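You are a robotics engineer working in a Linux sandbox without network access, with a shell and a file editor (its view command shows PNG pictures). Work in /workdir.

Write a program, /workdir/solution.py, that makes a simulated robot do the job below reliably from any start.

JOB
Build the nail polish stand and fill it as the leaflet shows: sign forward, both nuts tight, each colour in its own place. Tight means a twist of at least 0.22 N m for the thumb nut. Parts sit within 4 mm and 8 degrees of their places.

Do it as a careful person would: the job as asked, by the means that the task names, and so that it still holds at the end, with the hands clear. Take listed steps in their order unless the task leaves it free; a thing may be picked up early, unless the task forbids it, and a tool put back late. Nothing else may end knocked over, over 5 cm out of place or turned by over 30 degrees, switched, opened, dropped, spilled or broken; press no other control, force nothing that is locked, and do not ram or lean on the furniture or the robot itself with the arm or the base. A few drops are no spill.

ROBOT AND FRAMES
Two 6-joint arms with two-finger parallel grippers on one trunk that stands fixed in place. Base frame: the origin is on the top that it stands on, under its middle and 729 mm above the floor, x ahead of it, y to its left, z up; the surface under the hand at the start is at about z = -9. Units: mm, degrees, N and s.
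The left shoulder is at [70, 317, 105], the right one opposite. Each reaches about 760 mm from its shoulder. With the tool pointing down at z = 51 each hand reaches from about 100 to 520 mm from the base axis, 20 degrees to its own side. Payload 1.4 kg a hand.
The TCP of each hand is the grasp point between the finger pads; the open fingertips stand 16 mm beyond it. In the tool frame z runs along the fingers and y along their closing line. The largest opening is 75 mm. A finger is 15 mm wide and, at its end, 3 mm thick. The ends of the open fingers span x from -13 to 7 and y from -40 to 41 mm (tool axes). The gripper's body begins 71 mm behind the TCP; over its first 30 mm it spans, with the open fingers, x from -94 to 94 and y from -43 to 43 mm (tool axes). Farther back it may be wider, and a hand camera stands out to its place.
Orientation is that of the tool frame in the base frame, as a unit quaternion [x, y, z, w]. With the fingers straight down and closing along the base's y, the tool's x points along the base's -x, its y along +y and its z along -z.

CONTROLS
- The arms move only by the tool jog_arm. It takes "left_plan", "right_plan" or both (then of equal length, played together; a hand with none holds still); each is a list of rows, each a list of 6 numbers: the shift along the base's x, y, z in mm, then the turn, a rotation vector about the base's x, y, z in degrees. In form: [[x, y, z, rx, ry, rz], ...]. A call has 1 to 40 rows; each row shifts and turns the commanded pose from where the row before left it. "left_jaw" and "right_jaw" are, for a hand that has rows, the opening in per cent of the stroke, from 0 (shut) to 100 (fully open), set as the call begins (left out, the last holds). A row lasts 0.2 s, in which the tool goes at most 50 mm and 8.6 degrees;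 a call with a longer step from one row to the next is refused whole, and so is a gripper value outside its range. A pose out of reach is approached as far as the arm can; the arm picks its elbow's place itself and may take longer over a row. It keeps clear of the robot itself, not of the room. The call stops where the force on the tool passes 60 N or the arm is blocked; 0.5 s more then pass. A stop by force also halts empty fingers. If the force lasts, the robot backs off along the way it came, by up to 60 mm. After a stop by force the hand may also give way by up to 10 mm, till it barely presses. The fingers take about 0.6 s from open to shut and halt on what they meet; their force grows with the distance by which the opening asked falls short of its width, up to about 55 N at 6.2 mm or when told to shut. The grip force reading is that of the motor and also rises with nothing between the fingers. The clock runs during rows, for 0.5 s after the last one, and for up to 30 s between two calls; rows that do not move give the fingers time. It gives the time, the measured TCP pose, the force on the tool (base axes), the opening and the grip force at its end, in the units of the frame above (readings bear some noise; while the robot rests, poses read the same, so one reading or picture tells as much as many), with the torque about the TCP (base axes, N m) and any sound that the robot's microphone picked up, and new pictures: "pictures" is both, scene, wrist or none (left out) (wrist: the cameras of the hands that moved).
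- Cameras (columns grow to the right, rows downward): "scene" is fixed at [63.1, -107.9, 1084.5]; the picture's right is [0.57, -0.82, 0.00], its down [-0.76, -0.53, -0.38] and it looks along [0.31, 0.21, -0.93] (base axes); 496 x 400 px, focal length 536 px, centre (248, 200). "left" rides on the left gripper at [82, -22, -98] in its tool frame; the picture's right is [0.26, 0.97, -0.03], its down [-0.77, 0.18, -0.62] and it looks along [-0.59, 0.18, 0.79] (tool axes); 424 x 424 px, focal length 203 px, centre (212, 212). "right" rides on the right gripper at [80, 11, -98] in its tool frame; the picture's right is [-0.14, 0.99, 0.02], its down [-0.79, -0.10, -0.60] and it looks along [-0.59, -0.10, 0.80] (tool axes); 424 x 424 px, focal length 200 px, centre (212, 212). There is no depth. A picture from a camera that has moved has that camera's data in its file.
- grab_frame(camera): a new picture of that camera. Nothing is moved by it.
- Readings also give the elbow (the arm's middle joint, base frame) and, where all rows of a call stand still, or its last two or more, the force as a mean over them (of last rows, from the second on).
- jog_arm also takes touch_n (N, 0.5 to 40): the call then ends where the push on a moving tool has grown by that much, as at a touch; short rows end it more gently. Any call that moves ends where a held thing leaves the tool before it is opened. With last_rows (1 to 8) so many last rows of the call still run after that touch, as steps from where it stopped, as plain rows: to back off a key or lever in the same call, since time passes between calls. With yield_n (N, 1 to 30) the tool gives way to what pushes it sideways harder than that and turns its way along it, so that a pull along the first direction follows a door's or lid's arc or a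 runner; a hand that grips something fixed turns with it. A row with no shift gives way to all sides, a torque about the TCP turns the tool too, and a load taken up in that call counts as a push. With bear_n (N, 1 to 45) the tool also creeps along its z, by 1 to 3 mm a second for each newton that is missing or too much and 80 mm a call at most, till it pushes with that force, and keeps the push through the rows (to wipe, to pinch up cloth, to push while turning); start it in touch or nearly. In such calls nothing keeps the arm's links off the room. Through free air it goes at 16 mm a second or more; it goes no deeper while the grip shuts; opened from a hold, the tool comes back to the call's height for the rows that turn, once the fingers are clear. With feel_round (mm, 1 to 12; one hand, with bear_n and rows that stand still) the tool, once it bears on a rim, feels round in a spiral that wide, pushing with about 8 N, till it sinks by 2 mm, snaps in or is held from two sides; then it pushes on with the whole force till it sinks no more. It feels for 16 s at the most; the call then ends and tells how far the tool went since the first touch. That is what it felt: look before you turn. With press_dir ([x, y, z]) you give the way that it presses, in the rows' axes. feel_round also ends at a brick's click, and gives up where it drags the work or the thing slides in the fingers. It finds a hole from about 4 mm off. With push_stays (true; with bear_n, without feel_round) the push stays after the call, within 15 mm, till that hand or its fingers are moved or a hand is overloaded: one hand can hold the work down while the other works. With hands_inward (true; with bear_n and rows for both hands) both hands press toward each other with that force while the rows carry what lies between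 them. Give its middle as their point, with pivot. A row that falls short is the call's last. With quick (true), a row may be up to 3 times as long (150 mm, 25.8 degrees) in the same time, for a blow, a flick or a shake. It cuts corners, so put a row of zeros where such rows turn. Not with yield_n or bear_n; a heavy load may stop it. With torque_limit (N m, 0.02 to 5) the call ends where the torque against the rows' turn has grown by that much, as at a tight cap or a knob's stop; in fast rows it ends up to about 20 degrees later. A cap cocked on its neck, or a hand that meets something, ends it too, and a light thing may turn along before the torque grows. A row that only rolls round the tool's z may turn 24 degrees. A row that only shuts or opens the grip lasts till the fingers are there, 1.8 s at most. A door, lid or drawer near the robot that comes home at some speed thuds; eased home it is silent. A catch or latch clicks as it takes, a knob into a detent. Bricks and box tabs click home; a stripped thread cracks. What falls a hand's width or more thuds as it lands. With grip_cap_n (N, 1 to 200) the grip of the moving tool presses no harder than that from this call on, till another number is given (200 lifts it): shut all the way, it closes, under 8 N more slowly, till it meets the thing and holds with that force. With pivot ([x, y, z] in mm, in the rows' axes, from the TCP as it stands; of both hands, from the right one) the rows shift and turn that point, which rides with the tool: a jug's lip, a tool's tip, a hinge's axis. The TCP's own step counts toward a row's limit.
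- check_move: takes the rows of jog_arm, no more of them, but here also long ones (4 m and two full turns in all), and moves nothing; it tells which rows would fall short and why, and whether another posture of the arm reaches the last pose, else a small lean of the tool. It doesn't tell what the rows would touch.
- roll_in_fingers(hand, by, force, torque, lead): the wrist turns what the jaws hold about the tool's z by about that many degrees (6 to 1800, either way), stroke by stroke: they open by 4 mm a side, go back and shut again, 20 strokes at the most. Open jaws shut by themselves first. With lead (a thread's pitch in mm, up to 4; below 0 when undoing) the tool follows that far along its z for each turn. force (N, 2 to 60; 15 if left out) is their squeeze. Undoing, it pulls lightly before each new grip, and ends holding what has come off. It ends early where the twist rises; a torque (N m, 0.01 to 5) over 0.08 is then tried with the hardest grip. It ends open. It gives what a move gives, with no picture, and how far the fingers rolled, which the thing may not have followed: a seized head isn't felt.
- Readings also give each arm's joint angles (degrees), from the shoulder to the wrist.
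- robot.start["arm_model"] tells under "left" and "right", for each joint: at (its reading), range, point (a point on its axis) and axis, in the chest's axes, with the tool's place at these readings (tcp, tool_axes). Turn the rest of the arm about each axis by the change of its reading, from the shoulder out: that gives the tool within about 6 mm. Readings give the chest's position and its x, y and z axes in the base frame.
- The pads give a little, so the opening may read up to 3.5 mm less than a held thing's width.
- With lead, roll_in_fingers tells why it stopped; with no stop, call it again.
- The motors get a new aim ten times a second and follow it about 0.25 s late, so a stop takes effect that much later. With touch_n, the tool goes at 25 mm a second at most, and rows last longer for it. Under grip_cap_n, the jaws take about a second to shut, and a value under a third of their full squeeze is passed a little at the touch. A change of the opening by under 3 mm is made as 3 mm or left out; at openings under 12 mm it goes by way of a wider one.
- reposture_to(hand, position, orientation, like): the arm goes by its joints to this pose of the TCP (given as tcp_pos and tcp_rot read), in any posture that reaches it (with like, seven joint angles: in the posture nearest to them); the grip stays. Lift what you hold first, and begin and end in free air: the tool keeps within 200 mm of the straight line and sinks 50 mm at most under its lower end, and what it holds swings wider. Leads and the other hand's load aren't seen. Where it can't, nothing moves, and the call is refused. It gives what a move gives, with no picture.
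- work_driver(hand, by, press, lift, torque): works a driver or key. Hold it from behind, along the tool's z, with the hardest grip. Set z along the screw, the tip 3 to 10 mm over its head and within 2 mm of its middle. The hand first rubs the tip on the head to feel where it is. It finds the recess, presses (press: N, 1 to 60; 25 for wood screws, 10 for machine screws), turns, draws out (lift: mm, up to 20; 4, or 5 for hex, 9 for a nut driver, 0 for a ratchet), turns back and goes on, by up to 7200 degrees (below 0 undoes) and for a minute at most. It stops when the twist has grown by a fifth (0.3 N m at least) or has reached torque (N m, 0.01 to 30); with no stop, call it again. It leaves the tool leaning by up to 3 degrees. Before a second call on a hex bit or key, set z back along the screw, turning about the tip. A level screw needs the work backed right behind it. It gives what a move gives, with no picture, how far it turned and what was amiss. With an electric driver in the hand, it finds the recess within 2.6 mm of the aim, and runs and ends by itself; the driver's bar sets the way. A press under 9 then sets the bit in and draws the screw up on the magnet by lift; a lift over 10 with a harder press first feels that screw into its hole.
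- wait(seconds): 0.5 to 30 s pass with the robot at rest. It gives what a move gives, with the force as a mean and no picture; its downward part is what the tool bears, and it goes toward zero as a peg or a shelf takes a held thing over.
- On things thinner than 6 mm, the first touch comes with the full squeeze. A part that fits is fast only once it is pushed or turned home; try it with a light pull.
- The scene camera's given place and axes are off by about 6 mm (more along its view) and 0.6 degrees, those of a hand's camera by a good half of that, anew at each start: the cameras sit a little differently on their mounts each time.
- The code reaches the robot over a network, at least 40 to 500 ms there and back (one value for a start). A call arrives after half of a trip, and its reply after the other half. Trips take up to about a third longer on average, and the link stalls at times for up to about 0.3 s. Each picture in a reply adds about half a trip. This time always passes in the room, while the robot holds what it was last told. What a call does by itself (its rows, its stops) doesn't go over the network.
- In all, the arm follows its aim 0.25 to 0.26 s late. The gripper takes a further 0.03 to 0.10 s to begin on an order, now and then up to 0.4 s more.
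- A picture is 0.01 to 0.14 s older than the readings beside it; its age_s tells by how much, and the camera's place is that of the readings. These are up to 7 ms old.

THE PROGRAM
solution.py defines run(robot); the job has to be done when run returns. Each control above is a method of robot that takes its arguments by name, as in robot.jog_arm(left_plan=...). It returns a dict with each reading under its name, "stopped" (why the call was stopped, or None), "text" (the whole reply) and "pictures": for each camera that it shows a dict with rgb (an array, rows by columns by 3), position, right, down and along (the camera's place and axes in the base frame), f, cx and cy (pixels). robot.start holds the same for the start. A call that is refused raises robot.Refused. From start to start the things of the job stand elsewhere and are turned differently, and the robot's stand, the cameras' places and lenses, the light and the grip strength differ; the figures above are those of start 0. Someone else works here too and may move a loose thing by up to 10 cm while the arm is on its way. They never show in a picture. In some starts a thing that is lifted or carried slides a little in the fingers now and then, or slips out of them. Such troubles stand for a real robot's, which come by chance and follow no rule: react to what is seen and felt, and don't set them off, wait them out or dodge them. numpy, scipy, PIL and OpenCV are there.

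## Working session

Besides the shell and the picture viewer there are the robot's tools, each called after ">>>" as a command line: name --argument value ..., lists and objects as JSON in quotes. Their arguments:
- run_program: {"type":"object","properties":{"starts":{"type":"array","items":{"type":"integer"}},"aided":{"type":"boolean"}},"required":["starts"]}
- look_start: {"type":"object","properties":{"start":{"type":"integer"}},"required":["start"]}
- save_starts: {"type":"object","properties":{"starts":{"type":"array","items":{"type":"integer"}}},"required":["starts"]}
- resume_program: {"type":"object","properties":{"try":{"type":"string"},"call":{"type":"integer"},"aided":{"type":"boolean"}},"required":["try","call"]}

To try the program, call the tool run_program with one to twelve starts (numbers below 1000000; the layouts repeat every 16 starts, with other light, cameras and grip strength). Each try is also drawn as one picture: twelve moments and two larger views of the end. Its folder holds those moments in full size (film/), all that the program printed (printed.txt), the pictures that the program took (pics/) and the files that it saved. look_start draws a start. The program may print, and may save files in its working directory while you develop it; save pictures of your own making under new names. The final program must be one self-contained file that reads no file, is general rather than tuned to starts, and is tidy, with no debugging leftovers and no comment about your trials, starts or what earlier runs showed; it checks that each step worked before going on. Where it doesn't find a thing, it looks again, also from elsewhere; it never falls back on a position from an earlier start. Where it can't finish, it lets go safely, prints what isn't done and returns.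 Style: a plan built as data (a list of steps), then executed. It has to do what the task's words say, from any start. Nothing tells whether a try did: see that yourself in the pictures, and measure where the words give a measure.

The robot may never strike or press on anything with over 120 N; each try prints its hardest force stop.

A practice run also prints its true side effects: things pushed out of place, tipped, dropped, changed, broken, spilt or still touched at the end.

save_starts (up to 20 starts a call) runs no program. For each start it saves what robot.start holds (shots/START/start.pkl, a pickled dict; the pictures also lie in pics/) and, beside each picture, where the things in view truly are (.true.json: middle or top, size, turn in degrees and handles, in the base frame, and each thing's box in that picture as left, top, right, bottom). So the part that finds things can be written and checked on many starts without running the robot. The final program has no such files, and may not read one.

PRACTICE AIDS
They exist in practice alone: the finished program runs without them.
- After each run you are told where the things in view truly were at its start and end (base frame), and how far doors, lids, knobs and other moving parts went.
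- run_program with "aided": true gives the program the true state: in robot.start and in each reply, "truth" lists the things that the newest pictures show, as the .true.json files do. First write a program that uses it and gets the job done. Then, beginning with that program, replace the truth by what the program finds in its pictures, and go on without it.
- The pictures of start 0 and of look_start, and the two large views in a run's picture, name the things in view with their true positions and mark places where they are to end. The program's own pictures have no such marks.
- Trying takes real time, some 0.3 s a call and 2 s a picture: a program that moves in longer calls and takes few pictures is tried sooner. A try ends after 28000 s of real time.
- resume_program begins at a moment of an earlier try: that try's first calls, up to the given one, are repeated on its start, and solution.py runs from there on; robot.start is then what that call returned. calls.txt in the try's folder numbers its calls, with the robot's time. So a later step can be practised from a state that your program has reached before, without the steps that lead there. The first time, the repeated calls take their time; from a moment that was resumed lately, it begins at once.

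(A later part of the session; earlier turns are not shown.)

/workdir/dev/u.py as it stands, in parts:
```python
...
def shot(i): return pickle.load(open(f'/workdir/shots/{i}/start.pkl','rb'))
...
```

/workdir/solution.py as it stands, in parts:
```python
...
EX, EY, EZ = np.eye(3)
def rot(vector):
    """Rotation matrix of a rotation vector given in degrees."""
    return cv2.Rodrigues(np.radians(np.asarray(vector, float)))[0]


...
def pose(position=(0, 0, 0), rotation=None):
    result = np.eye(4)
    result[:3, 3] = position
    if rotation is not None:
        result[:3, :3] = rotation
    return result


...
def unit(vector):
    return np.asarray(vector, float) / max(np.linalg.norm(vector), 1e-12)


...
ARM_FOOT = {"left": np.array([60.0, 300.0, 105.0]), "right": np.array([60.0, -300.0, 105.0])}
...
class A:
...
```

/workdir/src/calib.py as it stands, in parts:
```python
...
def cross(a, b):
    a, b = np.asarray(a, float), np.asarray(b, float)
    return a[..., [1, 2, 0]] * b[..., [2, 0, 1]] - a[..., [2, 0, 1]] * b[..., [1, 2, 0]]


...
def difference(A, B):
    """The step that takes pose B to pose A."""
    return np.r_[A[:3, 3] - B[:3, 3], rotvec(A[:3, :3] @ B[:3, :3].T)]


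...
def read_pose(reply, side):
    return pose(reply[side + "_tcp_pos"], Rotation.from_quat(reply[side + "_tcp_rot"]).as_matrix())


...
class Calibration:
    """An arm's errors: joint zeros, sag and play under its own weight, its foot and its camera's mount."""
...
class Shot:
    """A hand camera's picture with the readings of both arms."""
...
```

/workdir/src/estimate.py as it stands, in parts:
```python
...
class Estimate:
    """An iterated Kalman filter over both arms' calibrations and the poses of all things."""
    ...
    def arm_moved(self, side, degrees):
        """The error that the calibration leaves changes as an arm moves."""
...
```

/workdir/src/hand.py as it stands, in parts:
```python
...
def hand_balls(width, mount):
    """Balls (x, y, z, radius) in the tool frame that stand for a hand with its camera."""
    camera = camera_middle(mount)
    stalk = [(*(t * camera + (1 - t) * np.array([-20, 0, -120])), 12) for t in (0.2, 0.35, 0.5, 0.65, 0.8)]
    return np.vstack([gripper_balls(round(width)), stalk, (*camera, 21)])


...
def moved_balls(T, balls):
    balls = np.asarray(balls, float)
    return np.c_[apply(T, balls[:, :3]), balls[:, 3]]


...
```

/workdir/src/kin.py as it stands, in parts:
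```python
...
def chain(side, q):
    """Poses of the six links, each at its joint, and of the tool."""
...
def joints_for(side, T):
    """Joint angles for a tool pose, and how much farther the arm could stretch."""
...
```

```bash
cd /workdir && cat > src/arms.py <<'E'


# ---------------------------------------------------------------- moving the arms

STIFFNESS = np.radians([80, 80, 80, 10, 10, 10]) * 1000  # N mm for each degree
FRICTION_LAG = np.array([0.2, 0.55, 0.6, 0.45, 0.35, 0.35])
FULLY_OPEN = 75.0


class Failed(Exception):
    """A step did not work out."""


def tool_at(side, q):
    return chain(side, q)[-1]


def paced(side, waypoints, millimetres=42.0, degrees=7.5):
    """Joint angles, row by row, along straight lines between waypoints, easing in and out."""
    rows = []
    for a, b in zip(waypoints, waypoints[1:]):
        poses = [tool_at(side, a + (b - a) * t) for t in np.linspace(0, 1, 6)]
        steps = np.array([difference(B, A) for A, B in zip(poses, poses[1:])]).reshape(-1, 2, 3)
        need = 5 * (np.linalg.norm(steps, axis=2) / (millimetres, degrees)).max()
        shares = np.ones(1) if need < 0.4 else np.r_[0.4, np.ones(math.ceil(max(need - 0.8, 0))), 0.4]
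        rows += [a + (b - a) * t for t in np.cumsum(shares) / shares.sum()]
    return rows


class Arms:
    """The robot's controls in terms of joint angles, with what was last commanded and read."""

    def __init__(self, robot, estimate):
        self.robot, self.estimate = robot, estimate
        self.q = {side: joints_for(side, read_pose(robot.start, side))[0] for side in SIDES}
        self.command = dict(self.q)
        self._note(robot.start)

    def _note(self, reply):
        self.reply = reply
        self.width = {side: reply[side + "_width"] for side in SIDES}
        for side in SIDES:
            q = joints_for(side, read_pose(reply, side))[0]
            if np.abs(q - self.q[side]).max() > 0.3:
                self.estimate.arm_moved(side, np.abs(q - self.q[side]).max())
            self.q[side] = q

    def tool(self, side):
        return self.estimate.calibration[side].tool(self.q[side])[0]

    def play(self, paths, opening=None, look=(), **options):
        """Run rows of joint angles for one or both arms; gives the shots of the cameras in look."""
        paths = {side: list(paths.get(side, [])) for side in SIDES if side in paths or side in look}
        count = max(len(path) for path in paths.values()) + bool(look)
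        for side, path in paths.items():
            path += [path[-1] if path else self.command[side]] * (count - len(path))
        for side, width in (opening or {}).items():
            options[side + "_jaw"] = float(np.clip(100 * width / FULLY_OPEN, 0, 100))
        for first in range(0, count, 40):
            for side, path in paths.items():
                poses = [tool_at(side, q) for q in [self.command[side]] + path[first:first + 40]]
                options[side + "_plan"] = [difference(B, A).round(4).tolist() for A, B in zip(poses, poses[1:])]
            if look and first + 40 >= count:
                options["pictures"] = "wrist"
            self._note(self.robot.jog_arm(**options))
            for side, path in paths.items():
                self.command[side] = self.q[side] if self.reply["stopped"] else path[first:first + 40][-1]
            if self.reply["stopped"]:
                raise Failed(self.reply["stopped"])
        return [Shot(self.reply, side, self.estimate.calibration) for side in look]
E
cat > dev/m7.py <<'E'
from u import *
for f in 'kin calib shape edges estimate hand parts'.split():exec(open(f'../src/{f}.py').read())
SURVEY = {"left": ((35, -17, 6, -10, 12, 38), (38, 2, -6, -8, 30, 75), (32, -6, -2, -26, -10, -15), (50, -16, 3, -8, -30, -70),
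                   (19, 0, -6, -15, -42, -62), (0, -35, 15, -8, 0, 0), (-21, -8, -1, -10, 32, 56), (-36, -14, 0, -8, 0, 6),
                   (-42, -4, -3, -20, 30, 45), (-14, -8, 0, -8, -34, -72)),
          "right": ((-20, -30, 12, -8, 4, 15), (-35, -5, -3, -14, 30, 50), (-9, -8, 0, -15, -24, -45), (4, 3, -11, -22, 0, 0),
                    (-18, -10, 2, -8, 42, 78), (35, -26, 9, -8, -6, -16), (40, -3, -4, -15, -35, -60), (26, -4, -2, -27, 13, 20),
                    (45, -11, -2, -10, -2, -5), (10, -10, 1, -8, 36, 72))}
st=shot(0)
for s in SIDES:
    c=Calibration(s,st)
    for q in SURVEY[s]:
        T=chain(s,q)[-1];b=moved_balls(T,hand_balls(75,c.mount));C=T@c.mount;print(s,T[:3,3].round(),(b[:,2]-b[:,3]).min().round(),C[:3,3].round(),C[:3,2])
E
cd dev; python3 m7.py
```

```text
left [241. 436. 224.] 204.0 [227. 321. 282.] [ 0.08  0.87 -0.49]
left [274. 526. 209.] 189.0 [342. 424. 251.] [-0.53  0.76 -0.37]
left [345. 458. 239.] 221.0 [231. 407. 271.] [ 0.86  0.41 -0.3 ]
left [253. 456. 244.] 220.0 [129. 479. 273.] [ 0.95 -0.14 -0.27]
left [388. 326. 238.] 221.0 [290. 410. 246.] [ 0.76 -0.63 -0.12]
left [212. 300. 229.] 211.0 [ 94. 279. 276.] [ 0.89  0.18 -0.42]
left [332. 257. 234.] 217.0 [252. 160. 264.] [ 0.59  0.76 -0.28]
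left [242. 162. 239.] 220.0 [136. 202. 300.] [ 0.81 -0.28 -0.52]
left [332. 130. 236.] 218.0 [213.  87. 259.] [ 0.91  0.35 -0.23]
left [307. 178. 230.] 209.0 [281. 302. 257.] [ 0.22 -0.94 -0.26]
right [ 220. -358.  231.] 212.0 [ 107. -334.  284.] [ 0.87 -0.19 -0.45]
right [ 331. -424.  233.] 216.0 [ 213. -457.  264.] [ 0.92  0.26 -0.29]
right [ 332. -383.  228.] 210.0 [ 280. -274.  268.] [ 0.4  -0.84 -0.35]
right [ 409. -276.  232.] 215.0 [ 291. -272.  277.] [ 0.92 -0.03 -0.39]
right [ 334. -306.  238.] 217.0 [ 264. -411.  252.] [ 0.55  0.82 -0.15]
right [ 214. -199.  235.] 217.0 [ 102. -224.  289.] [ 0.86  0.19 -0.46]
right [ 338. -151.  235.] 216.0 [230. -87. 258.] [ 0.84 -0.5  -0.23]
right [ 351. -133.  230.] 213.0 [ 263. -218.  264.] [ 0.69  0.66 -0.31]
right [ 237. -126.  239.] 222.0 [ 143. -188.  298.] [ 0.72  0.47 -0.5 ]
right [ 307. -192.  236.] 215.0 [ 282. -314.  260.] [ 0.2   0.95 -0.24]
```

```bash
cd /workdir/dev && cat > ex6.py <<'E'
import pickle
SURVEY = {"left": ((35, -17, 6, -10, 12, 38), (36, -2, -6, -8, 22, 78), (50, 4, -14, -8, -8, 95), (32, -6, -2, -22, -10, -15), (50, -16, 3, -8, -25, -70),
                   (19, 0, -6, -15, -40, -62), (0, -35, 15, -8, 0, 0), (-21, -8, -1, -10, 32, 56), (-8, -2, -10, -10, -12, 88), (-36, -14, 0, -8, 0, 6),
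                   (-42, -4, -3, -20, 25, 45), (4, -12, -2, -8, 14, -88)),
          "right": ((-20, -30, 12, -8, 4, 15), (-35, -5, -3, -14, 30, 50), (-38, 4, -14, -8, -8, 95), (-9, -8, 0, -15, -24, -45), (15, -4, -8, -8, 12, -88), (4, 3, -11, -22, 0, 0),
                    (-18, -10, 2, -8, 40, 78), (35, -26, 9, -8, -6, -16), (40, -3, -4, -15, -35, -60), (26, -4, -2, -27, 13, 20),
                    (22, -2, -9, -8, -5, 75), (45, -11, -2, -10, -2, -5))}
class Rec:
    def __init__(s,r):s.r=r;s.start=r.start;s.log=[r.start]
    def jog_arm(s,**k):d=s.r.jog_arm(**k);s.log.append(d);return d
def run(robot):
    robot=Rec(robot);E=Estimate(robot.start);A=Arms(robot,E)
    paths={}
    for s in SIDES:
        T=tool_at(s,A.q[s]);out=unit((T[:3,3]-ARM_FOOT[s])*(1,1,0));way=[A.q[s]]
        for z,lean in((170,14),(225,28)):way.append(joints_for(s,pose((*T[:2,3],z),rot(cross(out,EZ)*lean)@T[:3,:3]))[0])
        paths[s]=paced(s,way)
    A.play(paths)
    for k in range(12):
        A.play({s:paced(s,[A.command[s],np.array(SURVEY[s][k],float)]) for s in SIDES},look=SIDES)
    pickle.dump(robot.log,open('log.pkl','wb'))
E
cat > mk.sh <<'E'
cd /workdir; (for f in kin calib shape edges estimate hand parts arms; do cat src/$f.py; done; cat dev/$1) > solution.py
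E
sh mk.sh ex6.py; cat > m7.py <<'E'
from u import *
exec(open('../solution.py').read())
st=shot(0)
for s in SIDES:
    c=Calibration(s,st)
    for a,q in zip(SURVEY[s][:1]+SURVEY[s],SURVEY[s]):
        low=min((b[:,2]-b[:,3]).min() for b in [moved_balls(tool_at(s,x),hand_balls(75,c.mount)) for x in np.linspace(a,q,10)])
        T=chain(s,q)[-1];C=T@c.mount;print(s,T[:3,3].round(),low.round(),C[:3,3].round(),C[:3,2])
for i in range(16):
  st=shot(i)
  for s in SIDES[:1]:
    T=read_pose(st,s);out=unit((T[:3,3]-ARM_FOOT[s])*(1,1,0))
    print(i,[(lambda r:(round(r[0][3]),round(r[1])))(joints_for(s,pose((*T[:2,3],z),rot(cross(out,EZ)*lean)@T[:3,:3]))) for z,lean in((170,14),(225,28))],end=' ')
E
python3 m7.py
```

```text
left [241. 436. 224.] 204.0 [227. 321. 282.] [ 0.08  0.87 -0.49]
left [292. 497. 225.] 200.0 [350. 396. 283.] [-0.44  0.75 -0.49]
left [333. 521. 250.] 200.0 [379. 474. 361.] [-0.32  0.33 -0.89]
left [332. 449. 232.] 207.0 [220. 400. 273.] [ 0.84  0.4  -0.37]
left [243. 467. 241.] 214.0 [120. 483. 279.] [ 0.94 -0.09 -0.34]
left [387. 331. 236.] 216.0 [288. 414. 247.] [ 0.77 -0.62 -0.14]
left [212. 300. 229.] 211.0 [ 94. 279. 276.] [ 0.89  0.18 -0.42]
left [332. 257. 234.] 211.0 [252. 160. 264.] [ 0.59  0.76 -0.28]
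left [368. 178. 267.] 208.0 [335. 122. 378.] [ 0.24  0.39 -0.89]
left [242. 162. 239.] 218.0 [136. 202. 300.] [ 0.81 -0.28 -0.52]
left [324. 119. 232.] 212.0 [204.  82. 264.] [ 0.91  0.3  -0.3 ]
left [325. 402. 272.] 211.0 [256. 452. 369.] [ 0.55 -0.34 -0.76]
right [ 220. -358.  231.] 212.0 [ 107. -334.  284.] [ 0.87 -0.19 -0.45]
right [ 331. -424.  233.] 212.0 [ 213. -457.  264.] [ 0.92  0.26 -0.29]
right [ 291. -565.  250.] 204.0 [ 220. -593.  351.] [ 0.54  0.19 -0.82]
right [ 332. -383.  228.] 204.0 [ 280. -274.  268.] [ 0.4  -0.84 -0.35]
right [ 335. -146.  264.] 205.0 [291. -98. 372.] [ 0.34 -0.34 -0.88]
right [ 409. -276.  232.] 210.0 [ 291. -272.  277.] [ 0.92 -0.03 -0.39]
right [ 333. -311.  236.] 211.0 [ 263. -415.  254.] [ 0.56  0.81 -0.18]
right [ 214. -199.  235.] 210.0 [ 102. -224.  289.] [ 0.86  0.19 -0.46]
right [ 338. -151.  235.] 216.0 [230. -87. 258.] [ 0.84 -0.5  -0.23]
right [ 351. -133.  230.] 206.0 [ 263. -218.  264.] [ 0.69  0.66 -0.31]
right [ 365. -238.  248.] 205.0 [ 330. -322.  336.] [ 0.29  0.63 -0.72]
right [ 237. -126.  239.] 214.0 [ 143. -188.  298.] [ 0.72  0.47 -0.5 ]
0 [(-19, 148), (-21, 141)] 1 [(-15, 76), (-20, 79)] 2 [(-19, 91), (-25, 98)] 3 [(-15, 76), (-20, 78)] 4 [(-15, 76), (-20, 79)] 5 [(-15, 76), (-19, 78)] 6 [(-19, 147), (-21, 141)] 7 [(-18, 88), (-24, 94)] 8 [(-19, 90), (-25, 97)] 9 [(-20, 95), (-26, 102)] 10 [(-18, 140), (-20, 133)] 11 [(-15, 76), (-20, 79)] 12 [(-19, 144), (-21, 137)] 13 [(-19, 150), (-21, 143)] 14 [(-19, 150), (-21, 142)] 15 [(-18, 83), (-24, 89)] 
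```

>>> run_program --starts '[100,101,102,103,104,105,106,107,108,109,110,111]' --aided true

```text
start 100: the program ran to its end; ended at 41 s after 13 calls; force stops 0; side effects: none; picture: runs/009_start100/film.png
truly, at the start (base frame, mm): stepped side middle [489.0, 43.0, 85.0], turned -12.0 degrees; stepped side middle [534.0, 53.0, 85.0], turned -7.0 degrees; polish shelf middle [271.0, -344.0, 19.0], turned 83.0 degrees; polish shelf middle [344.0, -353.0, 19.0], turned 83.0 degrees; polish shelf middle [421.0, -350.0, 19.0], turned 88.0 degrees; header sign middle [476.0, -392.0, 34.0], turned 85.0 degrees; display polish bottle middle [485.0, 181.0, 38.0], turned -102.0 degrees; display polish bottle middle [356.0, 398.0, 38.0], turned 111.0 degrees; display polish bottle middle [480.0, 338.0, 38.0], turned 117.0 degrees; display polish bottle middle [327.0, 312.0, 38.0], turned -161.0 degrees; display polish bottle middle [487.0, 380.0, 38.0], turned 25.0 degrees; display polish bottle middle [562.0, 261.0, 38.0], turned -157.0 degrees; display polish bottle middle [519.0, 159.0, 38.0], turned 104.0 degrees; display polish bottle middle [466.0, 274.0, 38.0], turned -105.0 degrees; display polish bottle middle [406.0, 242.0, 38.0], turned 33.0 degrees; display polish bottle middle [540.0, 196.0, 38.0], turned -137.0 degrees
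truly, at the end (base frame, mm): stepped side middle [489.0, 43.0, 85.0], turned -12.0 degrees; stepped side middle [534.0, 53.0, 85.0], turned -7.0 degrees; polish shelf middle [271.0, -344.0, 19.0], turned 83.0 degrees; polish shelf middle [344.0, -353.0, 19.0], turned 83.0 degrees; polish shelf middle [421.0, -350.0, 19.0], turned 88.0 degrees; header sign middle [476.0, -392.0, 34.0], turned 85.0 degrees; display polish bottle middle [485.0, 181.0, 38.0], turned -102.0 degrees; display polish bottle middle [356.0, 398.0, 38.0], turned 111.0 degrees; display polish bottle middle [480.0, 338.0, 38.0], turned 117.0 degrees; display polish bottle middle [327.0, 312.0, 38.0], turned -161.0 degrees; display polish bottle middle [487.0, 380.0, 38.0], turned 25.0 degrees; display polish bottle middle [562.0, 261.0, 38.0], turned -157.0 degrees; display polish bottle middle [519.0, 159.0, 38.0], turned 104.0 degrees; display polish bottle middle [466.0, 274.0, 38.0], turned -105.0 degrees; display polish bottle middle [406.0, 242.0, 38.0], turned 33.0 degrees; display polish bottle middle [540.0, 196.0, 38.0], turned -137.0 degrees

start 101: the program ran to its end; ended at 40 s after 13 calls; force stops 0; side effects: none; picture: runs/009_start101/film.png
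truly, at the start (base frame, mm): stepped side middle [440.0, 62.0, 87.0], turned -12.0 degrees; stepped side middle [520.0, 51.0, 87.0], turned -12.0 degrees; polish shelf middle [229.0, -306.0, 21.0], turned 83.0 degrees; polish shelf middle [304.0, -344.0, 21.0], turned 70.0 degrees; polish shelf middle [375.0, -345.0, 21.0], turned 72.0 degrees; header sign middle [453.0, -346.0, 36.0], turned 70.0 degrees; display polish bottle middle [528.0, 168.0, 40.0], turned -57.0 degrees; display polish bottle middle [309.0, 432.0, 40.0], turned -167.0 degrees; display polish bottle middle [349.0, 300.0, 40.0], turned 128.0 degrees; display polish bottle middle [512.0, 208.0, 40.0], turned 175.0 degrees; display polish bottle middle [469.0, 182.0, 40.0], turned -152.0 degrees; display polish bottle middle [289.0, 321.0, 40.0], turned 119.0 degrees; display polish bottle middle [453.0, 396.0, 40.0], turned 30.0 degrees; display polish bottle middle [444.0, 282.0, 40.0], turned -119.0 degrees; display polish bottle middle [527.0, 295.0, 40.0], turned 13.0 degrees; display polish bottle middle [417.0, 324.0, 40.0], turned -42.0 degrees
truly, at the end (base frame, mm): stepped side middle [440.0, 62.0, 87.0], turned -12.0 degrees; stepped side middle [520.0, 51.0, 87.0], turned -12.0 degrees; polish shelf middle [229.0, -306.0, 21.0], turned 83.0 degrees; polish shelf middle [304.0, -344.0, 21.0], turned 70.0 degrees; polish shelf middle [375.0, -345.0, 21.0], turned 72.0 degrees; header sign middle [453.0, -346.0, 36.0], turned 70.0 degrees; display polish bottle middle [528.0, 168.0, 40.0], turned -57.0 degrees; display polish bottle middle [309.0, 432.0, 40.0], turned -167.0 degrees; display polish bottle middle [349.0, 300.0, 40.0], turned 128.0 degrees; display polish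 bottle middle [512.0, 208.0, 40.0], turned 175.0 degrees; display polish bottle middle [469.0, 182.0, 40.0], turned -152.0 degrees; display polish bottle middle [289.0, 321.0, 40.0], turned 119.0 degrees; display polish bottle middle [453.0, 396.0, 40.0], turned 30.0 degrees; display polish bottle middle [444.0, 282.0, 40.0], turned -119.0 degrees; display polish bottle middle [527.0, 295.0, 40.0], turned 13.0 degrees; display polish bottle middle [417.0, 324.0, 40.0], turned -42.0 degrees

start 102: the program ran to its end; ended at 45 s after 13 calls; force stops 0; side effects: none; picture: runs/009_start102/film.png
truly, at the start (base frame, mm): stepped side middle [409.0, 164.0, 86.0], turned 5.0 degrees; stepped side middle [474.0, 170.0, 86.0], turned 5.0 degrees; polish shelf middle [295.0, -288.0, 19.0], turned 104.0 degrees; polish shelf middle [369.0, -267.0, 19.0], turned 95.0 degrees; polish shelf middle [445.0, -274.0, 19.0], turned 88.0 degrees; header sign middle [503.0, -283.0, 35.0], turned 85.0 degrees; display polish bottle middle [435.0, 480.0, 38.0], turned -116.0 degrees; display polish bottle middle [447.0, 397.0, 38.0], turned -122.0 degrees; display polish bottle middle [253.0, 410.0, 38.0], turned -98.0 degrees; display polish bottle middle [181.0, 334.0, 38.0], turned -96.0 degrees; display polish bottle middle [403.0, 286.0, 38.0], turned 113.0 degrees; display polish bottle middle [374.0, 487.0, 38.0], turned -142.0 degrees; display polish bottle middle [434.0, 344.0, 38.0], turned 162.0 degrees; display polish bottle middle [340.0, 324.0, 38.0], turned 46.0 degrees; display polish bottle middle [166.0, 472.0, 38.0], turned 122.0 degrees; display polish bottle middle [337.0, 401.0, 38.0], turned -56.0 degrees
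truly, at the end (base frame, mm): stepped side middle [409.0, 164.0, 86.0], turned 5.0 degrees; stepped side middle [474.0, 170.0, 86.0], turned 5.0 degrees; polish shelf middle [295.0, -288.0, 19.0], turned 104.0 degrees; polish shelf middle [369.0, -267.0, 19.0], turned 95.0 degrees; polish shelf middle [445.0, -274.0, 19.0], turned 88.0 degrees; header sign middle [503.0, -283.0, 35.0], turned 85.0 degrees; display polish bottle middle [435.0, 480.0, 38.0], turned -116.0 degrees; display polish bottle middle [447.0, 397.0, 38.0], turned -122.0 degrees; display polish bottle middle [253.0, 410.0, 38.0], turned -98.0 degrees; display polish bottle middle [181.0, 334.0, 38.0], turned -96.0 degrees; display polish bottle middle [403.0, 286.0, 38.0], turned 113.0 degrees; display polish bottle middle [374.0, 487.0, 38.0], turned -142.0 degrees; display polish bottle middle [434.0, 344.0, 38.0], turned 162.0 degrees; display polish bottle middle [340.0, 324.0, 38.0], turned 46.0 degrees; display polish bottle middle [166.0, 472.0, 38.0], turned 122.0 degrees; display polish bottle middle [337.0, 401.0, 38.0], turned -56.0 degrees

start 103: the program ran to its end; ended at 40 s after 13 calls; force stops 0; side effects: none; picture: runs/009_start103/film.png
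truly, at the start (base frame, mm): stepped side middle [423.0, 140.0, 93.0], turned -5.0 degrees; stepped side middle [470.0, 154.0, 93.0], turned -7.0 degrees; polish shelf middle [226.0, -282.0, 27.0], turned 77.0 degrees; polish shelf middle [302.0, -294.0, 27.0], turned 84.0 degrees; polish shelf middle [381.0, -293.0, 27.0], turned 86.0 degrees; header sign middle [450.0, -272.0, 42.0], turned 78.0 degrees; display polish bottle middle [345.0, 392.0, 46.0], turned 16.0 degrees; display polish bottle middle [245.0, 492.0, 46.0], turned 138.0 degrees; display polish bottle middle [353.0, 334.0, 46.0], turned -81.0 degrees; display polish bottle middle [482.0, 464.0, 46.0], turned 150.0 degrees; display polish bottle middle [250.0, 398.0, 46.0], turned -115.0 degrees; display polish bottle middle [442.0, 240.0, 46.0], turned 179.0 degrees; display polish bottle middle [503.0, 328.0, 46.0], turned -134.0 degrees; display polish bottle middle [273.0, 455.0, 46.0], turned 72.0 degrees; display polish bottle middle [430.0, 448.0, 46.0], turned -86.0 degrees; display polish bottle middle [381.0, 435.0, 46.0], turned -146.0 degrees
truly, at the end (base frame, mm): stepped side middle [423.0, 140.0, 93.0], turned -5.0 degrees; stepped side middle [470.0, 154.0, 93.0], turned -7.0 degrees; polish shelf middle [226.0, -282.0, 27.0], turned 77.0 degrees; polish shelf middle [302.0, -294.0, 27.0], turned 84.0 degrees; polish shelf middle [381.0, -293.0, 27.0], turned 86.0 degrees; header sign middle [450.0, -272.0, 42.0], turned 78.0 degrees; display polish bottle middle [345.0, 392.0, 46.0], turned 16.0 degrees; display polish bottle middle [245.0, 492.0, 46.0], turned 138.0 degrees; display polish bottle middle [353.0, 334.0, 46.0], turned -81.0 degrees; display polish bottle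 middle [482.0, 464.0, 46.0], turned 150.0 degrees; display polish bottle middle [250.0, 398.0, 46.0], turned -115.0 degrees; display polish bottle middle [442.0, 240.0, 46.0], turned 179.0 degrees; display polish bottle middle [503.0, 328.0, 46.0], turned -134.0 degrees; display polish bottle middle [273.0, 455.0, 46.0], turned 72.0 degrees; display polish bottle middle [430.0, 448.0, 46.0], turned -86.0 degrees; display polish bottle middle [381.0, 435.0, 46.0], turned -146.0 degrees

start 104: the program ran to its end; ended at 45 s after 13 calls; force stops 0; side effects: none; picture: runs/009_start104/film.png
truly, at the start (base frame, mm): stepped side middle [421.0, 150.0, 85.0], turned -1.0 degrees; stepped side middle [483.0, 149.0, 85.0], turned -1.0 degrees; polish shelf middle [237.0, -279.0, 19.0], turned 74.0 degrees; polish shelf middle [337.0, -274.0, 19.0], turned 89.0 degrees; polish shelf middle [394.0, -293.0, 19.0], turned 91.0 degrees; header sign middle [468.0, -285.0, 34.0], turned 80.0 degrees; display polish bottle middle [246.0, 488.0, 38.0], turned 130.0 degrees; display polish bottle middle [487.0, 393.0, 38.0], turned -66.0 degrees; display polish bottle middle [345.0, 313.0, 38.0], turned 124.0 degrees; display polish bottle middle [200.0, 422.0, 38.0], turned 64.0 degrees; display polish bottle middle [454.0, 287.0, 38.0], turned -163.0 degrees; display polish bottle middle [195.0, 491.0, 38.0], turned -39.0 degrees; display polish bottle middle [190.0, 361.0, 38.0], turned 54.0 degrees; display polish bottle middle [370.0, 380.0, 38.0], turned 12.0 degrees; display polish bottle middle [440.0, 360.0, 38.0], turned 10.0 degrees; display polish bottle middle [325.0, 438.0, 38.0], turned 69.0 degrees
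truly, at the end (base frame, mm): stepped side middle [421.0, 150.0, 85.0], turned -1.0 degrees; stepped side middle [483.0, 149.0, 85.0], turned -1.0 degrees; polish shelf middle [237.0, -279.0, 19.0], turned 74.0 degrees; polish shelf middle [337.0, -274.0, 19.0], turned 89.0 degrees; polish shelf middle [394.0, -293.0, 19.0], turned 91.0 degrees; header sign middle [468.0, -285.0, 34.0], turned 80.0 degrees; display polish bottle middle [246.0, 488.0, 38.0], turned 130.0 degrees; display polish bottle middle [487.0, 393.0, 38.0], turned -66.0 degrees; display polish bottle middle [345.0, 313.0, 38.0], turned 124.0 degrees; display polish bottle middle [200.0, 422.0, 38.0], turned 64.0 degrees; display polish bottle middle [454.0, 287.0, 38.0], turned -163.0 degrees; display polish bottle middle [195.0, 491.0, 38.0], turned -39.0 degrees; display polish bottle middle [190.0, 361.0, 38.0], turned 54.0 degrees; display polish bottle middle [370.0, 380.0, 38.0], turned 12.0 degrees; display polish bottle middle [477.0, 462.0, 38.0], turned 137.0 degrees; display polish bottle middle [440.0, 360.0, 38.0], turned 10.0 degrees

start 105: the program ran to its end; ended at 50 s after 13 calls; force stops 0; side effects: none; picture: runs/009_start105/film.png
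truly, at the start (base frame, mm): stepped side middle [427.0, 223.0, 92.0], turned 5.0 degrees; stepped side middle [484.0, 228.0, 92.0], turned 5.0 degrees; polish shelf middle [298.0, -216.0, 26.0], turned 101.0 degrees; polish shelf middle [375.0, -213.0, 26.0], turned -81.0 degrees; polish shelf middle [445.0, -199.0, 26.0], turned 93.0 degrees; header sign middle [530.0, -198.0, 41.0], turned 81.0 degrees; display polish bottle middle [374.0, 377.0, 45.0], turned 177.0 degrees; display polish bottle middle [469.0, 383.0, 45.0], turned 143.0 degrees; display polish bottle middle [456.0, 556.0, 45.0], turned -24.0 degrees; display polish bottle middle [192.0, 614.0, 11.0], turned 0.0 degrees; display polish bottle middle [394.0, 428.0, 45.0], turned -166.0 degrees; display polish bottle middle [259.0, 417.0, 45.0], turned 139.0 degrees; display polish bottle middle [203.0, 433.0, 45.0], turned 175.0 degrees; display polish bottle middle [242.0, 469.0, 45.0], turned -57.0 degrees; display polish bottle middle [392.0, 531.0, 45.0], turned 116.0 degrees; display polish bottle middle [300.0, 525.0, 45.0], turned -15.0 degrees
truly, at the end (base frame, mm): stepped side middle [427.0, 223.0, 92.0], turned 5.0 degrees; stepped side middle [484.0, 228.0, 92.0], turned 5.0 degrees; polish shelf middle [298.0, -216.0, 26.0], turned 101.0 degrees; polish shelf middle [375.0, -213.0, 26.0], turned -81.0 degrees; polish shelf middle [445.0, -199.0, 26.0], turned 93.0 degrees; header sign middle [530.0, -198.0, 41.0], turned 81.0 degrees; display polish bottle middle [374.0, 377.0, 45.0], turned 177.0 degrees; display polish bottle middle [469.0, 383.0, 45.0], turned 143.0 degrees; display polish bottle middle [456.0, 556.0, 45.0], turned -24.0 degrees; display polish bottle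 middle [394.0, 428.0, 45.0], turned -166.0 degrees; display polish bottle middle [259.0, 417.0, 45.0], turned 139.0 degrees; display polish bottle middle [203.0, 433.0, 45.0], turned 175.0 degrees; display polish bottle middle [242.0, 469.0, 45.0], turned -57.0 degrees; display polish bottle middle [392.0, 531.0, 45.0], turned 116.0 degrees; display polish bottle middle [300.0, 525.0, 45.0], turned -15.0 degrees; display polish bottle middle [436.0, 447.0, 45.0], turned -26.0 degrees

start 106: the program ran to its end; ended at 41 s after 13 calls; force stops 0; side effects: none; picture: runs/009_start106/film.png
truly, at the start (base frame, mm): stepped side middle [465.0, 76.0, 88.0], turned 0.0 degrees; stepped side middle [492.0, 93.0, 88.0], turned -4.0 degrees; polish shelf middle [276.0, -322.0, 22.0], turned 87.0 degrees; polish shelf middle [340.0, -327.0, 22.0], turned 87.0 degrees; polish shelf middle [408.0, -347.0, 22.0], turned 86.0 degrees; header sign middle [462.0, -345.0, 37.0], turned 87.0 degrees; display polish bottle middle [436.0, 205.0, 41.0], turned -27.0 degrees; display polish bottle middle [339.0, 283.0, 41.0], turned 15.0 degrees; display polish bottle middle [508.0, 341.0, 41.0], turned -57.0 degrees; display polish bottle middle [251.0, 313.0, 41.0], turned -75.0 degrees; display polish bottle middle [425.0, 286.0, 41.0], turned 165.0 degrees; display polish bottle middle [277.0, 508.0, 7.0], turned 177.0 degrees; display polish bottle middle [438.0, 359.0, 41.0], turned 173.0 degrees; display polish bottle middle [359.0, 421.0, 41.0], turned -173.0 degrees; display polish bottle middle [530.0, 497.0, 7.0], turned 176.0 degrees; display polish bottle middle [361.0, 354.0, 41.0], turned 13.0 degrees
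truly, at the end (base frame, mm): stepped side middle [465.0, 76.0, 88.0], turned 0.0 degrees; stepped side middle [492.0, 93.0, 88.0], turned -4.0 degrees; polish shelf middle [276.0, -322.0, 22.0], turned 87.0 degrees; polish shelf middle [340.0, -327.0, 22.0], turned 87.0 degrees; polish shelf middle [408.0, -347.0, 22.0], turned 86.0 degrees; header sign middle [462.0, -345.0, 37.0], turned 87.0 degrees; display polish bottle middle [436.0, 205.0, 41.0], turned -27.0 degrees; display polish bottle middle [339.0, 283.0, 41.0], turned 15.0 degrees; display polish bottle middle [508.0, 341.0, 41.0], turned -57.0 degrees; display polish bottle middle [251.0, 313.0, 41.0], turned -75.0 degrees; display polish bottle middle [425.0, 286.0, 41.0], turned 165.0 degrees; display polish bottle middle [277.0, 508.0, 7.0], turned 177.0 degrees; display polish bottle middle [438.0, 359.0, 41.0], turned 173.0 degrees; display polish bottle middle [359.0, 421.0, 41.0], turned -173.0 degrees; display polish bottle middle [530.0, 497.0, 7.0], turned 176.0 degrees; display polish bottle middle [361.0, 354.0, 41.0], turned 13.0 degrees

start 107: the program ran to its end; ended at 42 s after 13 calls; force stops 0; side effects: none; picture: runs/009_start107/film.png
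truly, at the start (base frame, mm): stepped side middle [450.0, 72.0, 92.0], turned -12.0 degrees; stepped side middle [530.0, 80.0, 92.0], turned -11.0 degrees; polish shelf middle [249.0, -295.0, 26.0], turned 81.0 degrees; polish shelf middle [311.0, -310.0, 26.0], turned -103.0 degrees; polish shelf middle [382.0, -315.0, 26.0], turned -101.0 degrees; header sign middle [437.0, -344.0, 41.0], turned 80.0 degrees; display polish bottle middle [505.0, 253.0, 45.0], turned 123.0 degrees; display polish bottle middle [427.0, 311.0, 45.0], turned 138.0 degrees; display polish bottle middle [345.0, 365.0, 45.0], turned -39.0 degrees; display polish bottle middle [402.0, 405.0, 45.0], turned -41.0 degrees; display polish bottle middle [428.0, 370.0, 45.0], turned 106.0 degrees; display polish bottle middle [358.0, 459.0, 45.0], turned -117.0 degrees; display polish bottle middle [539.0, 202.0, 45.0], turned -29.0 degrees; display polish bottle middle [540.0, 344.0, 45.0], turned 105.0 degrees; display polish bottle middle [559.0, 420.0, 45.0], turned 106.0 degrees; display polish bottle middle [490.0, 336.0, 45.0], turned -65.0 degrees
truly, at the end (base frame, mm): stepped side middle [450.0, 72.0, 92.0], turned -12.0 degrees; stepped side middle [530.0, 80.0, 92.0], turned -11.0 degrees; polish shelf middle [249.0, -295.0, 26.0], turned 81.0 degrees; polish shelf middle [311.0, -310.0, 26.0], turned -103.0 degrees; polish shelf middle [382.0, -315.0, 26.0], turned -101.0 degrees; header sign middle [437.0, -344.0, 41.0], turned 80.0 degrees; display polish bottle middle [505.0, 253.0, 45.0], turned 123.0 degrees; display polish bottle middle [427.0, 311.0, 45.0], turned 138.0 degrees; display polish bottle middle [345.0, 365.0, 45.0], turned -39.0 degrees; display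 polish bottle middle [402.0, 405.0, 45.0], turned -41.0 degrees; display polish bottle middle [428.0, 370.0, 45.0], turned 106.0 degrees; display polish bottle middle [358.0, 459.0, 45.0], turned -117.0 degrees; display polish bottle middle [539.0, 202.0, 45.0], turned -29.0 degrees; display polish bottle middle [540.0, 344.0, 45.0], turned 105.0 degrees; display polish bottle middle [559.0, 420.0, 45.0], turned 106.0 degrees; display polish bottle middle [490.0, 336.0, 45.0], turned -65.0 degrees

start 108: the program ran to its end; ended at 42 s after 13 calls; force stops 0; side effects: none; picture: runs/009_start108/film.png
truly, at the start (base frame, mm): stepped side middle [428.0, 129.0, 85.0], turned -3.0 degrees; stepped side middle [484.0, 103.0, 85.0], turned -9.0 degrees; polish shelf middle [282.0, -290.0, 18.0], turned 95.0 degrees; polish shelf middle [361.0, -310.0, 18.0], turned 97.0 degrees; polish shelf middle [434.0, -289.0, 18.0], turned 87.0 degrees; header sign middle [483.0, -298.0, 34.0], turned 84.0 degrees; display polish bottle middle [516.0, 358.0, 37.0], turned 106.0 degrees; display polish bottle middle [213.0, 305.0, 37.0], turned -154.0 degrees; display polish bottle middle [518.0, 277.0, 37.0], turned 117.0 degrees; display polish bottle middle [377.0, 346.0, 37.0], turned 86.0 degrees; display polish bottle middle [416.0, 303.0, 37.0], turned -82.0 degrees; display polish bottle middle [468.0, 294.0, 37.0], turned -25.0 degrees; display polish bottle middle [343.0, 429.0, 37.0], turned 168.0 degrees; display polish bottle middle [383.0, 450.0, 37.0], turned 160.0 degrees; display polish bottle middle [488.0, 242.0, 37.0], turned 82.0 degrees; display polish bottle middle [502.0, 450.0, 37.0], turned 3.0 degrees
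truly, at the end (base frame, mm): stepped side middle [428.0, 129.0, 85.0], turned -3.0 degrees; stepped side middle [484.0, 103.0, 85.0], turned -9.0 degrees; polish shelf middle [282.0, -290.0, 18.0], turned 95.0 degrees; polish shelf middle [361.0, -310.0, 18.0], turned 97.0 degrees; polish shelf middle [434.0, -289.0, 18.0], turned 87.0 degrees; header sign middle [483.0, -298.0, 34.0], turned 84.0 degrees; display polish bottle middle [516.0, 358.0, 37.0], turned 106.0 degrees; display polish bottle middle [213.0, 305.0, 37.0], turned -154.0 degrees; display polish bottle middle [518.0, 277.0, 37.0], turned 117.0 degrees; display polish bottle middle [377.0, 346.0, 37.0], turned 86.0 degrees; display polish bottle middle [416.0, 303.0, 37.0], turned -82.0 degrees; display polish bottle middle [468.0, 294.0, 37.0], turned -25.0 degrees; display polish bottle middle [343.0, 429.0, 37.0], turned 168.0 degrees; display polish bottle middle [383.0, 450.0, 37.0], turned 160.0 degrees; display polish bottle middle [488.0, 242.0, 37.0], turned 82.0 degrees; display polish bottle middle [502.0, 450.0, 37.0], turned 3.0 degrees

start 109: the program ran to its end; ended at 41 s after 13 calls; force stops 0; side effects: none; picture: runs/009_start109/film.png
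truly, at the start (base frame, mm): stepped side middle [388.0, 262.0, 92.0], turned 14.0 degrees; stepped side middle [448.0, 278.0, 92.0], turned 14.0 degrees; polish shelf middle [343.0, -194.0, 26.0], turned 104.0 degrees; polish shelf middle [418.0, -169.0, 26.0], turned 104.0 degrees; polish shelf middle [479.0, -170.0, 26.0], turned 101.0 degrees; header sign middle [558.0, -151.0, 41.0], turned 90.0 degrees; display polish bottle middle [342.0, 449.0, 45.0], turned 128.0 degrees; display polish bottle middle [263.0, 501.0, 45.0], turned -147.0 degrees; display polish bottle middle [388.0, 436.0, 45.0], turned -21.0 degrees; display polish bottle middle [187.0, 492.0, 45.0], turned -34.0 degrees; display polish bottle middle [210.0, 421.0, 45.0], turned 54.0 degrees; display polish bottle middle [294.0, 661.0, 12.0], turned 16.0 degrees; display polish bottle middle [253.0, 417.0, 45.0], turned 69.0 degrees; display polish bottle middle [240.0, 558.0, 45.0], turned 20.0 degrees; display polish bottle middle [122.0, 395.0, 45.0], turned -65.0 degrees; display polish bottle middle [155.0, 540.0, 45.0], turned -176.0 degrees
truly, at the end (base frame, mm): stepped side middle [388.0, 262.0, 92.0], turned 14.0 degrees; stepped side middle [448.0, 278.0, 92.0], turned 14.0 degrees; polish shelf middle [343.0, -194.0, 26.0], turned 104.0 degrees; polish shelf middle [418.0, -169.0, 26.0], turned 104.0 degrees; polish shelf middle [479.0, -170.0, 26.0], turned 101.0 degrees; header sign middle [558.0, -151.0, 41.0], turned 90.0 degrees; display polish bottle middle [342.0, 449.0, 45.0], turned 128.0 degrees; display polish bottle middle [263.0, 501.0, 45.0], turned -147.0 degrees; display polish bottle middle [388.0, 436.0, 45.0], turned -21.0 degrees; display polish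 bottle middle [187.0, 492.0, 45.0], turned -34.0 degrees; display polish bottle middle [412.0, 375.0, 45.0], turned 147.0 degrees; display polish bottle middle [210.0, 421.0, 45.0], turned 54.0 degrees; display polish bottle middle [294.0, 661.0, 12.0], turned 16.0 degrees; display polish bottle middle [253.0, 417.0, 45.0], turned 69.0 degrees; display polish bottle middle [240.0, 558.0, 45.0], turned 20.0 degrees; display polish bottle middle [122.0, 395.0, 45.0], turned -65.0 degrees

start 110: the program ran to its end; ended at 40 s after 13 calls; force stops 0; side effects: none; picture: runs/009_start110/film.png
truly, at the start (base frame, mm): stepped side middle [383.0, 256.0, 90.0], turned 12.0 degrees; stepped side middle [444.0, 269.0, 90.0], turned 12.0 degrees; polish shelf middle [334.0, -200.0, 24.0], turned 109.0 degrees; polish shelf middle [391.0, -158.0, 24.0], turned 107.0 degrees; polish shelf middle [467.0, -160.0, 24.0], turned 102.0 degrees; header sign middle [526.0, -157.0, 39.0], turned -79.0 degrees; display polish bottle middle [416.0, 371.0, 43.0], turned 158.0 degrees; display polish bottle middle [356.0, 376.0, 43.0], turned 100.0 degrees; display polish bottle middle [309.0, 423.0, 43.0], turned 127.0 degrees; display polish bottle middle [228.0, 488.0, 43.0], turned -164.0 degrees; display polish bottle middle [130.0, 535.0, 43.0], turned -101.0 degrees; display polish bottle middle [351.0, 575.0, 43.0], turned 91.0 degrees; display polish bottle middle [296.0, 558.0, 43.0], turned 42.0 degrees; display polish bottle middle [171.0, 534.0, 43.0], turned 102.0 degrees; display polish bottle middle [196.0, 398.0, 43.0], turned 76.0 degrees; display polish bottle middle [231.0, 436.0, 43.0], turned 17.0 degrees
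truly, at the end (base frame, mm): stepped side middle [383.0, 256.0, 90.0], turned 12.0 degrees; stepped side middle [444.0, 269.0, 90.0], turned 12.0 degrees; polish shelf middle [334.0, -200.0, 24.0], turned 109.0 degrees; polish shelf middle [391.0, -158.0, 24.0], turned 107.0 degrees; polish shelf middle [467.0, -160.0, 24.0], turned 102.0 degrees; header sign middle [526.0, -157.0, 39.0], turned -79.0 degrees; display polish bottle middle [416.0, 371.0, 43.0], turned 158.0 degrees; display polish bottle middle [356.0, 376.0, 43.0], turned 100.0 degrees; display polish bottle middle [309.0, 423.0, 43.0], turned 127.0 degrees; display polish bottle middle [228.0, 488.0, 43.0], turned -164.0 degrees; display polish bottle middle [130.0, 535.0, 43.0], turned -101.0 degrees; display polish bottle middle [351.0, 575.0, 43.0], turned 91.0 degrees; display polish bottle middle [296.0, 558.0, 43.0], turned 42.0 degrees; display polish bottle middle [171.0, 534.0, 43.0], turned 102.0 degrees; display polish bottle middle [196.0, 398.0, 43.0], turned 76.0 degrees; display polish bottle middle [231.0, 436.0, 43.0], turned 17.0 degrees

start 111: the program ran to its end; ended at 43 s after 13 calls; force stops 0; side effects: none; picture: runs/009_start111/film.png
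truly, at the start (base frame, mm): stepped side middle [426.0, 102.0, 87.0], turned -15.0 degrees; stepped side middle [506.0, 87.0, 87.0], turned -10.0 degrees; polish shelf middle [232.0, -267.0, 21.0], turned 80.0 degrees; polish shelf middle [308.0, -288.0, 21.0], turned -97.0 degrees; polish shelf middle [370.0, -321.0, 21.0], turned 80.0 degrees; header sign middle [417.0, -339.0, 36.0], turned -102.0 degrees; display polish bottle middle [514.0, 422.0, 40.0], turned -104.0 degrees; display polish bottle middle [382.0, 289.0, 40.0], turned -113.0 degrees; display polish bottle middle [498.0, 202.0, 40.0], turned 7.0 degrees; display polish bottle middle [308.0, 338.0, 40.0], turned -81.0 degrees; display polish bottle middle [548.0, 292.0, 40.0], turned 5.0 degrees; display polish bottle middle [303.0, 292.0, 40.0], turned 104.0 degrees; display polish bottle middle [447.0, 359.0, 40.0], turned 145.0 degrees; display polish bottle middle [319.0, 462.0, 40.0], turned -34.0 degrees; display polish bottle middle [360.0, 401.0, 40.0], turned 107.0 degrees; display polish bottle middle [464.0, 426.0, 40.0], turned -5.0 degrees
truly, at the end (base frame, mm): stepped side middle [426.0, 102.0, 87.0], turned -15.0 degrees; stepped side middle [506.0, 87.0, 87.0], turned -10.0 degrees; polish shelf middle [232.0, -267.0, 21.0], turned 80.0 degrees; polish shelf middle [308.0, -288.0, 21.0], turned -97.0 degrees; polish shelf middle [370.0, -321.0, 21.0], turned 80.0 degrees; header sign middle [417.0, -339.0, 36.0], turned -102.0 degrees; display polish bottle middle [514.0, 422.0, 40.0], turned -104.0 degrees; display polish bottle middle [382.0, 289.0, 40.0], turned -113.0 degrees; display polish bottle middle [498.0, 202.0, 40.0], turned 7.0 degrees; display polish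 bottle middle [308.0, 338.0, 40.0], turned -81.0 degrees; display polish bottle middle [548.0, 292.0, 40.0], turned 5.0 degrees; display polish bottle middle [303.0, 292.0, 40.0], turned 104.0 degrees; display polish bottle middle [447.0, 359.0, 40.0], turned 145.0 degrees; display polish bottle middle [319.0, 462.0, 40.0], turned -34.0 degrees; display polish bottle middle [360.0, 401.0, 40.0], turned 107.0 degrees; display polish bottle middle [464.0, 426.0, 40.0], turned -5.0 degrees
```

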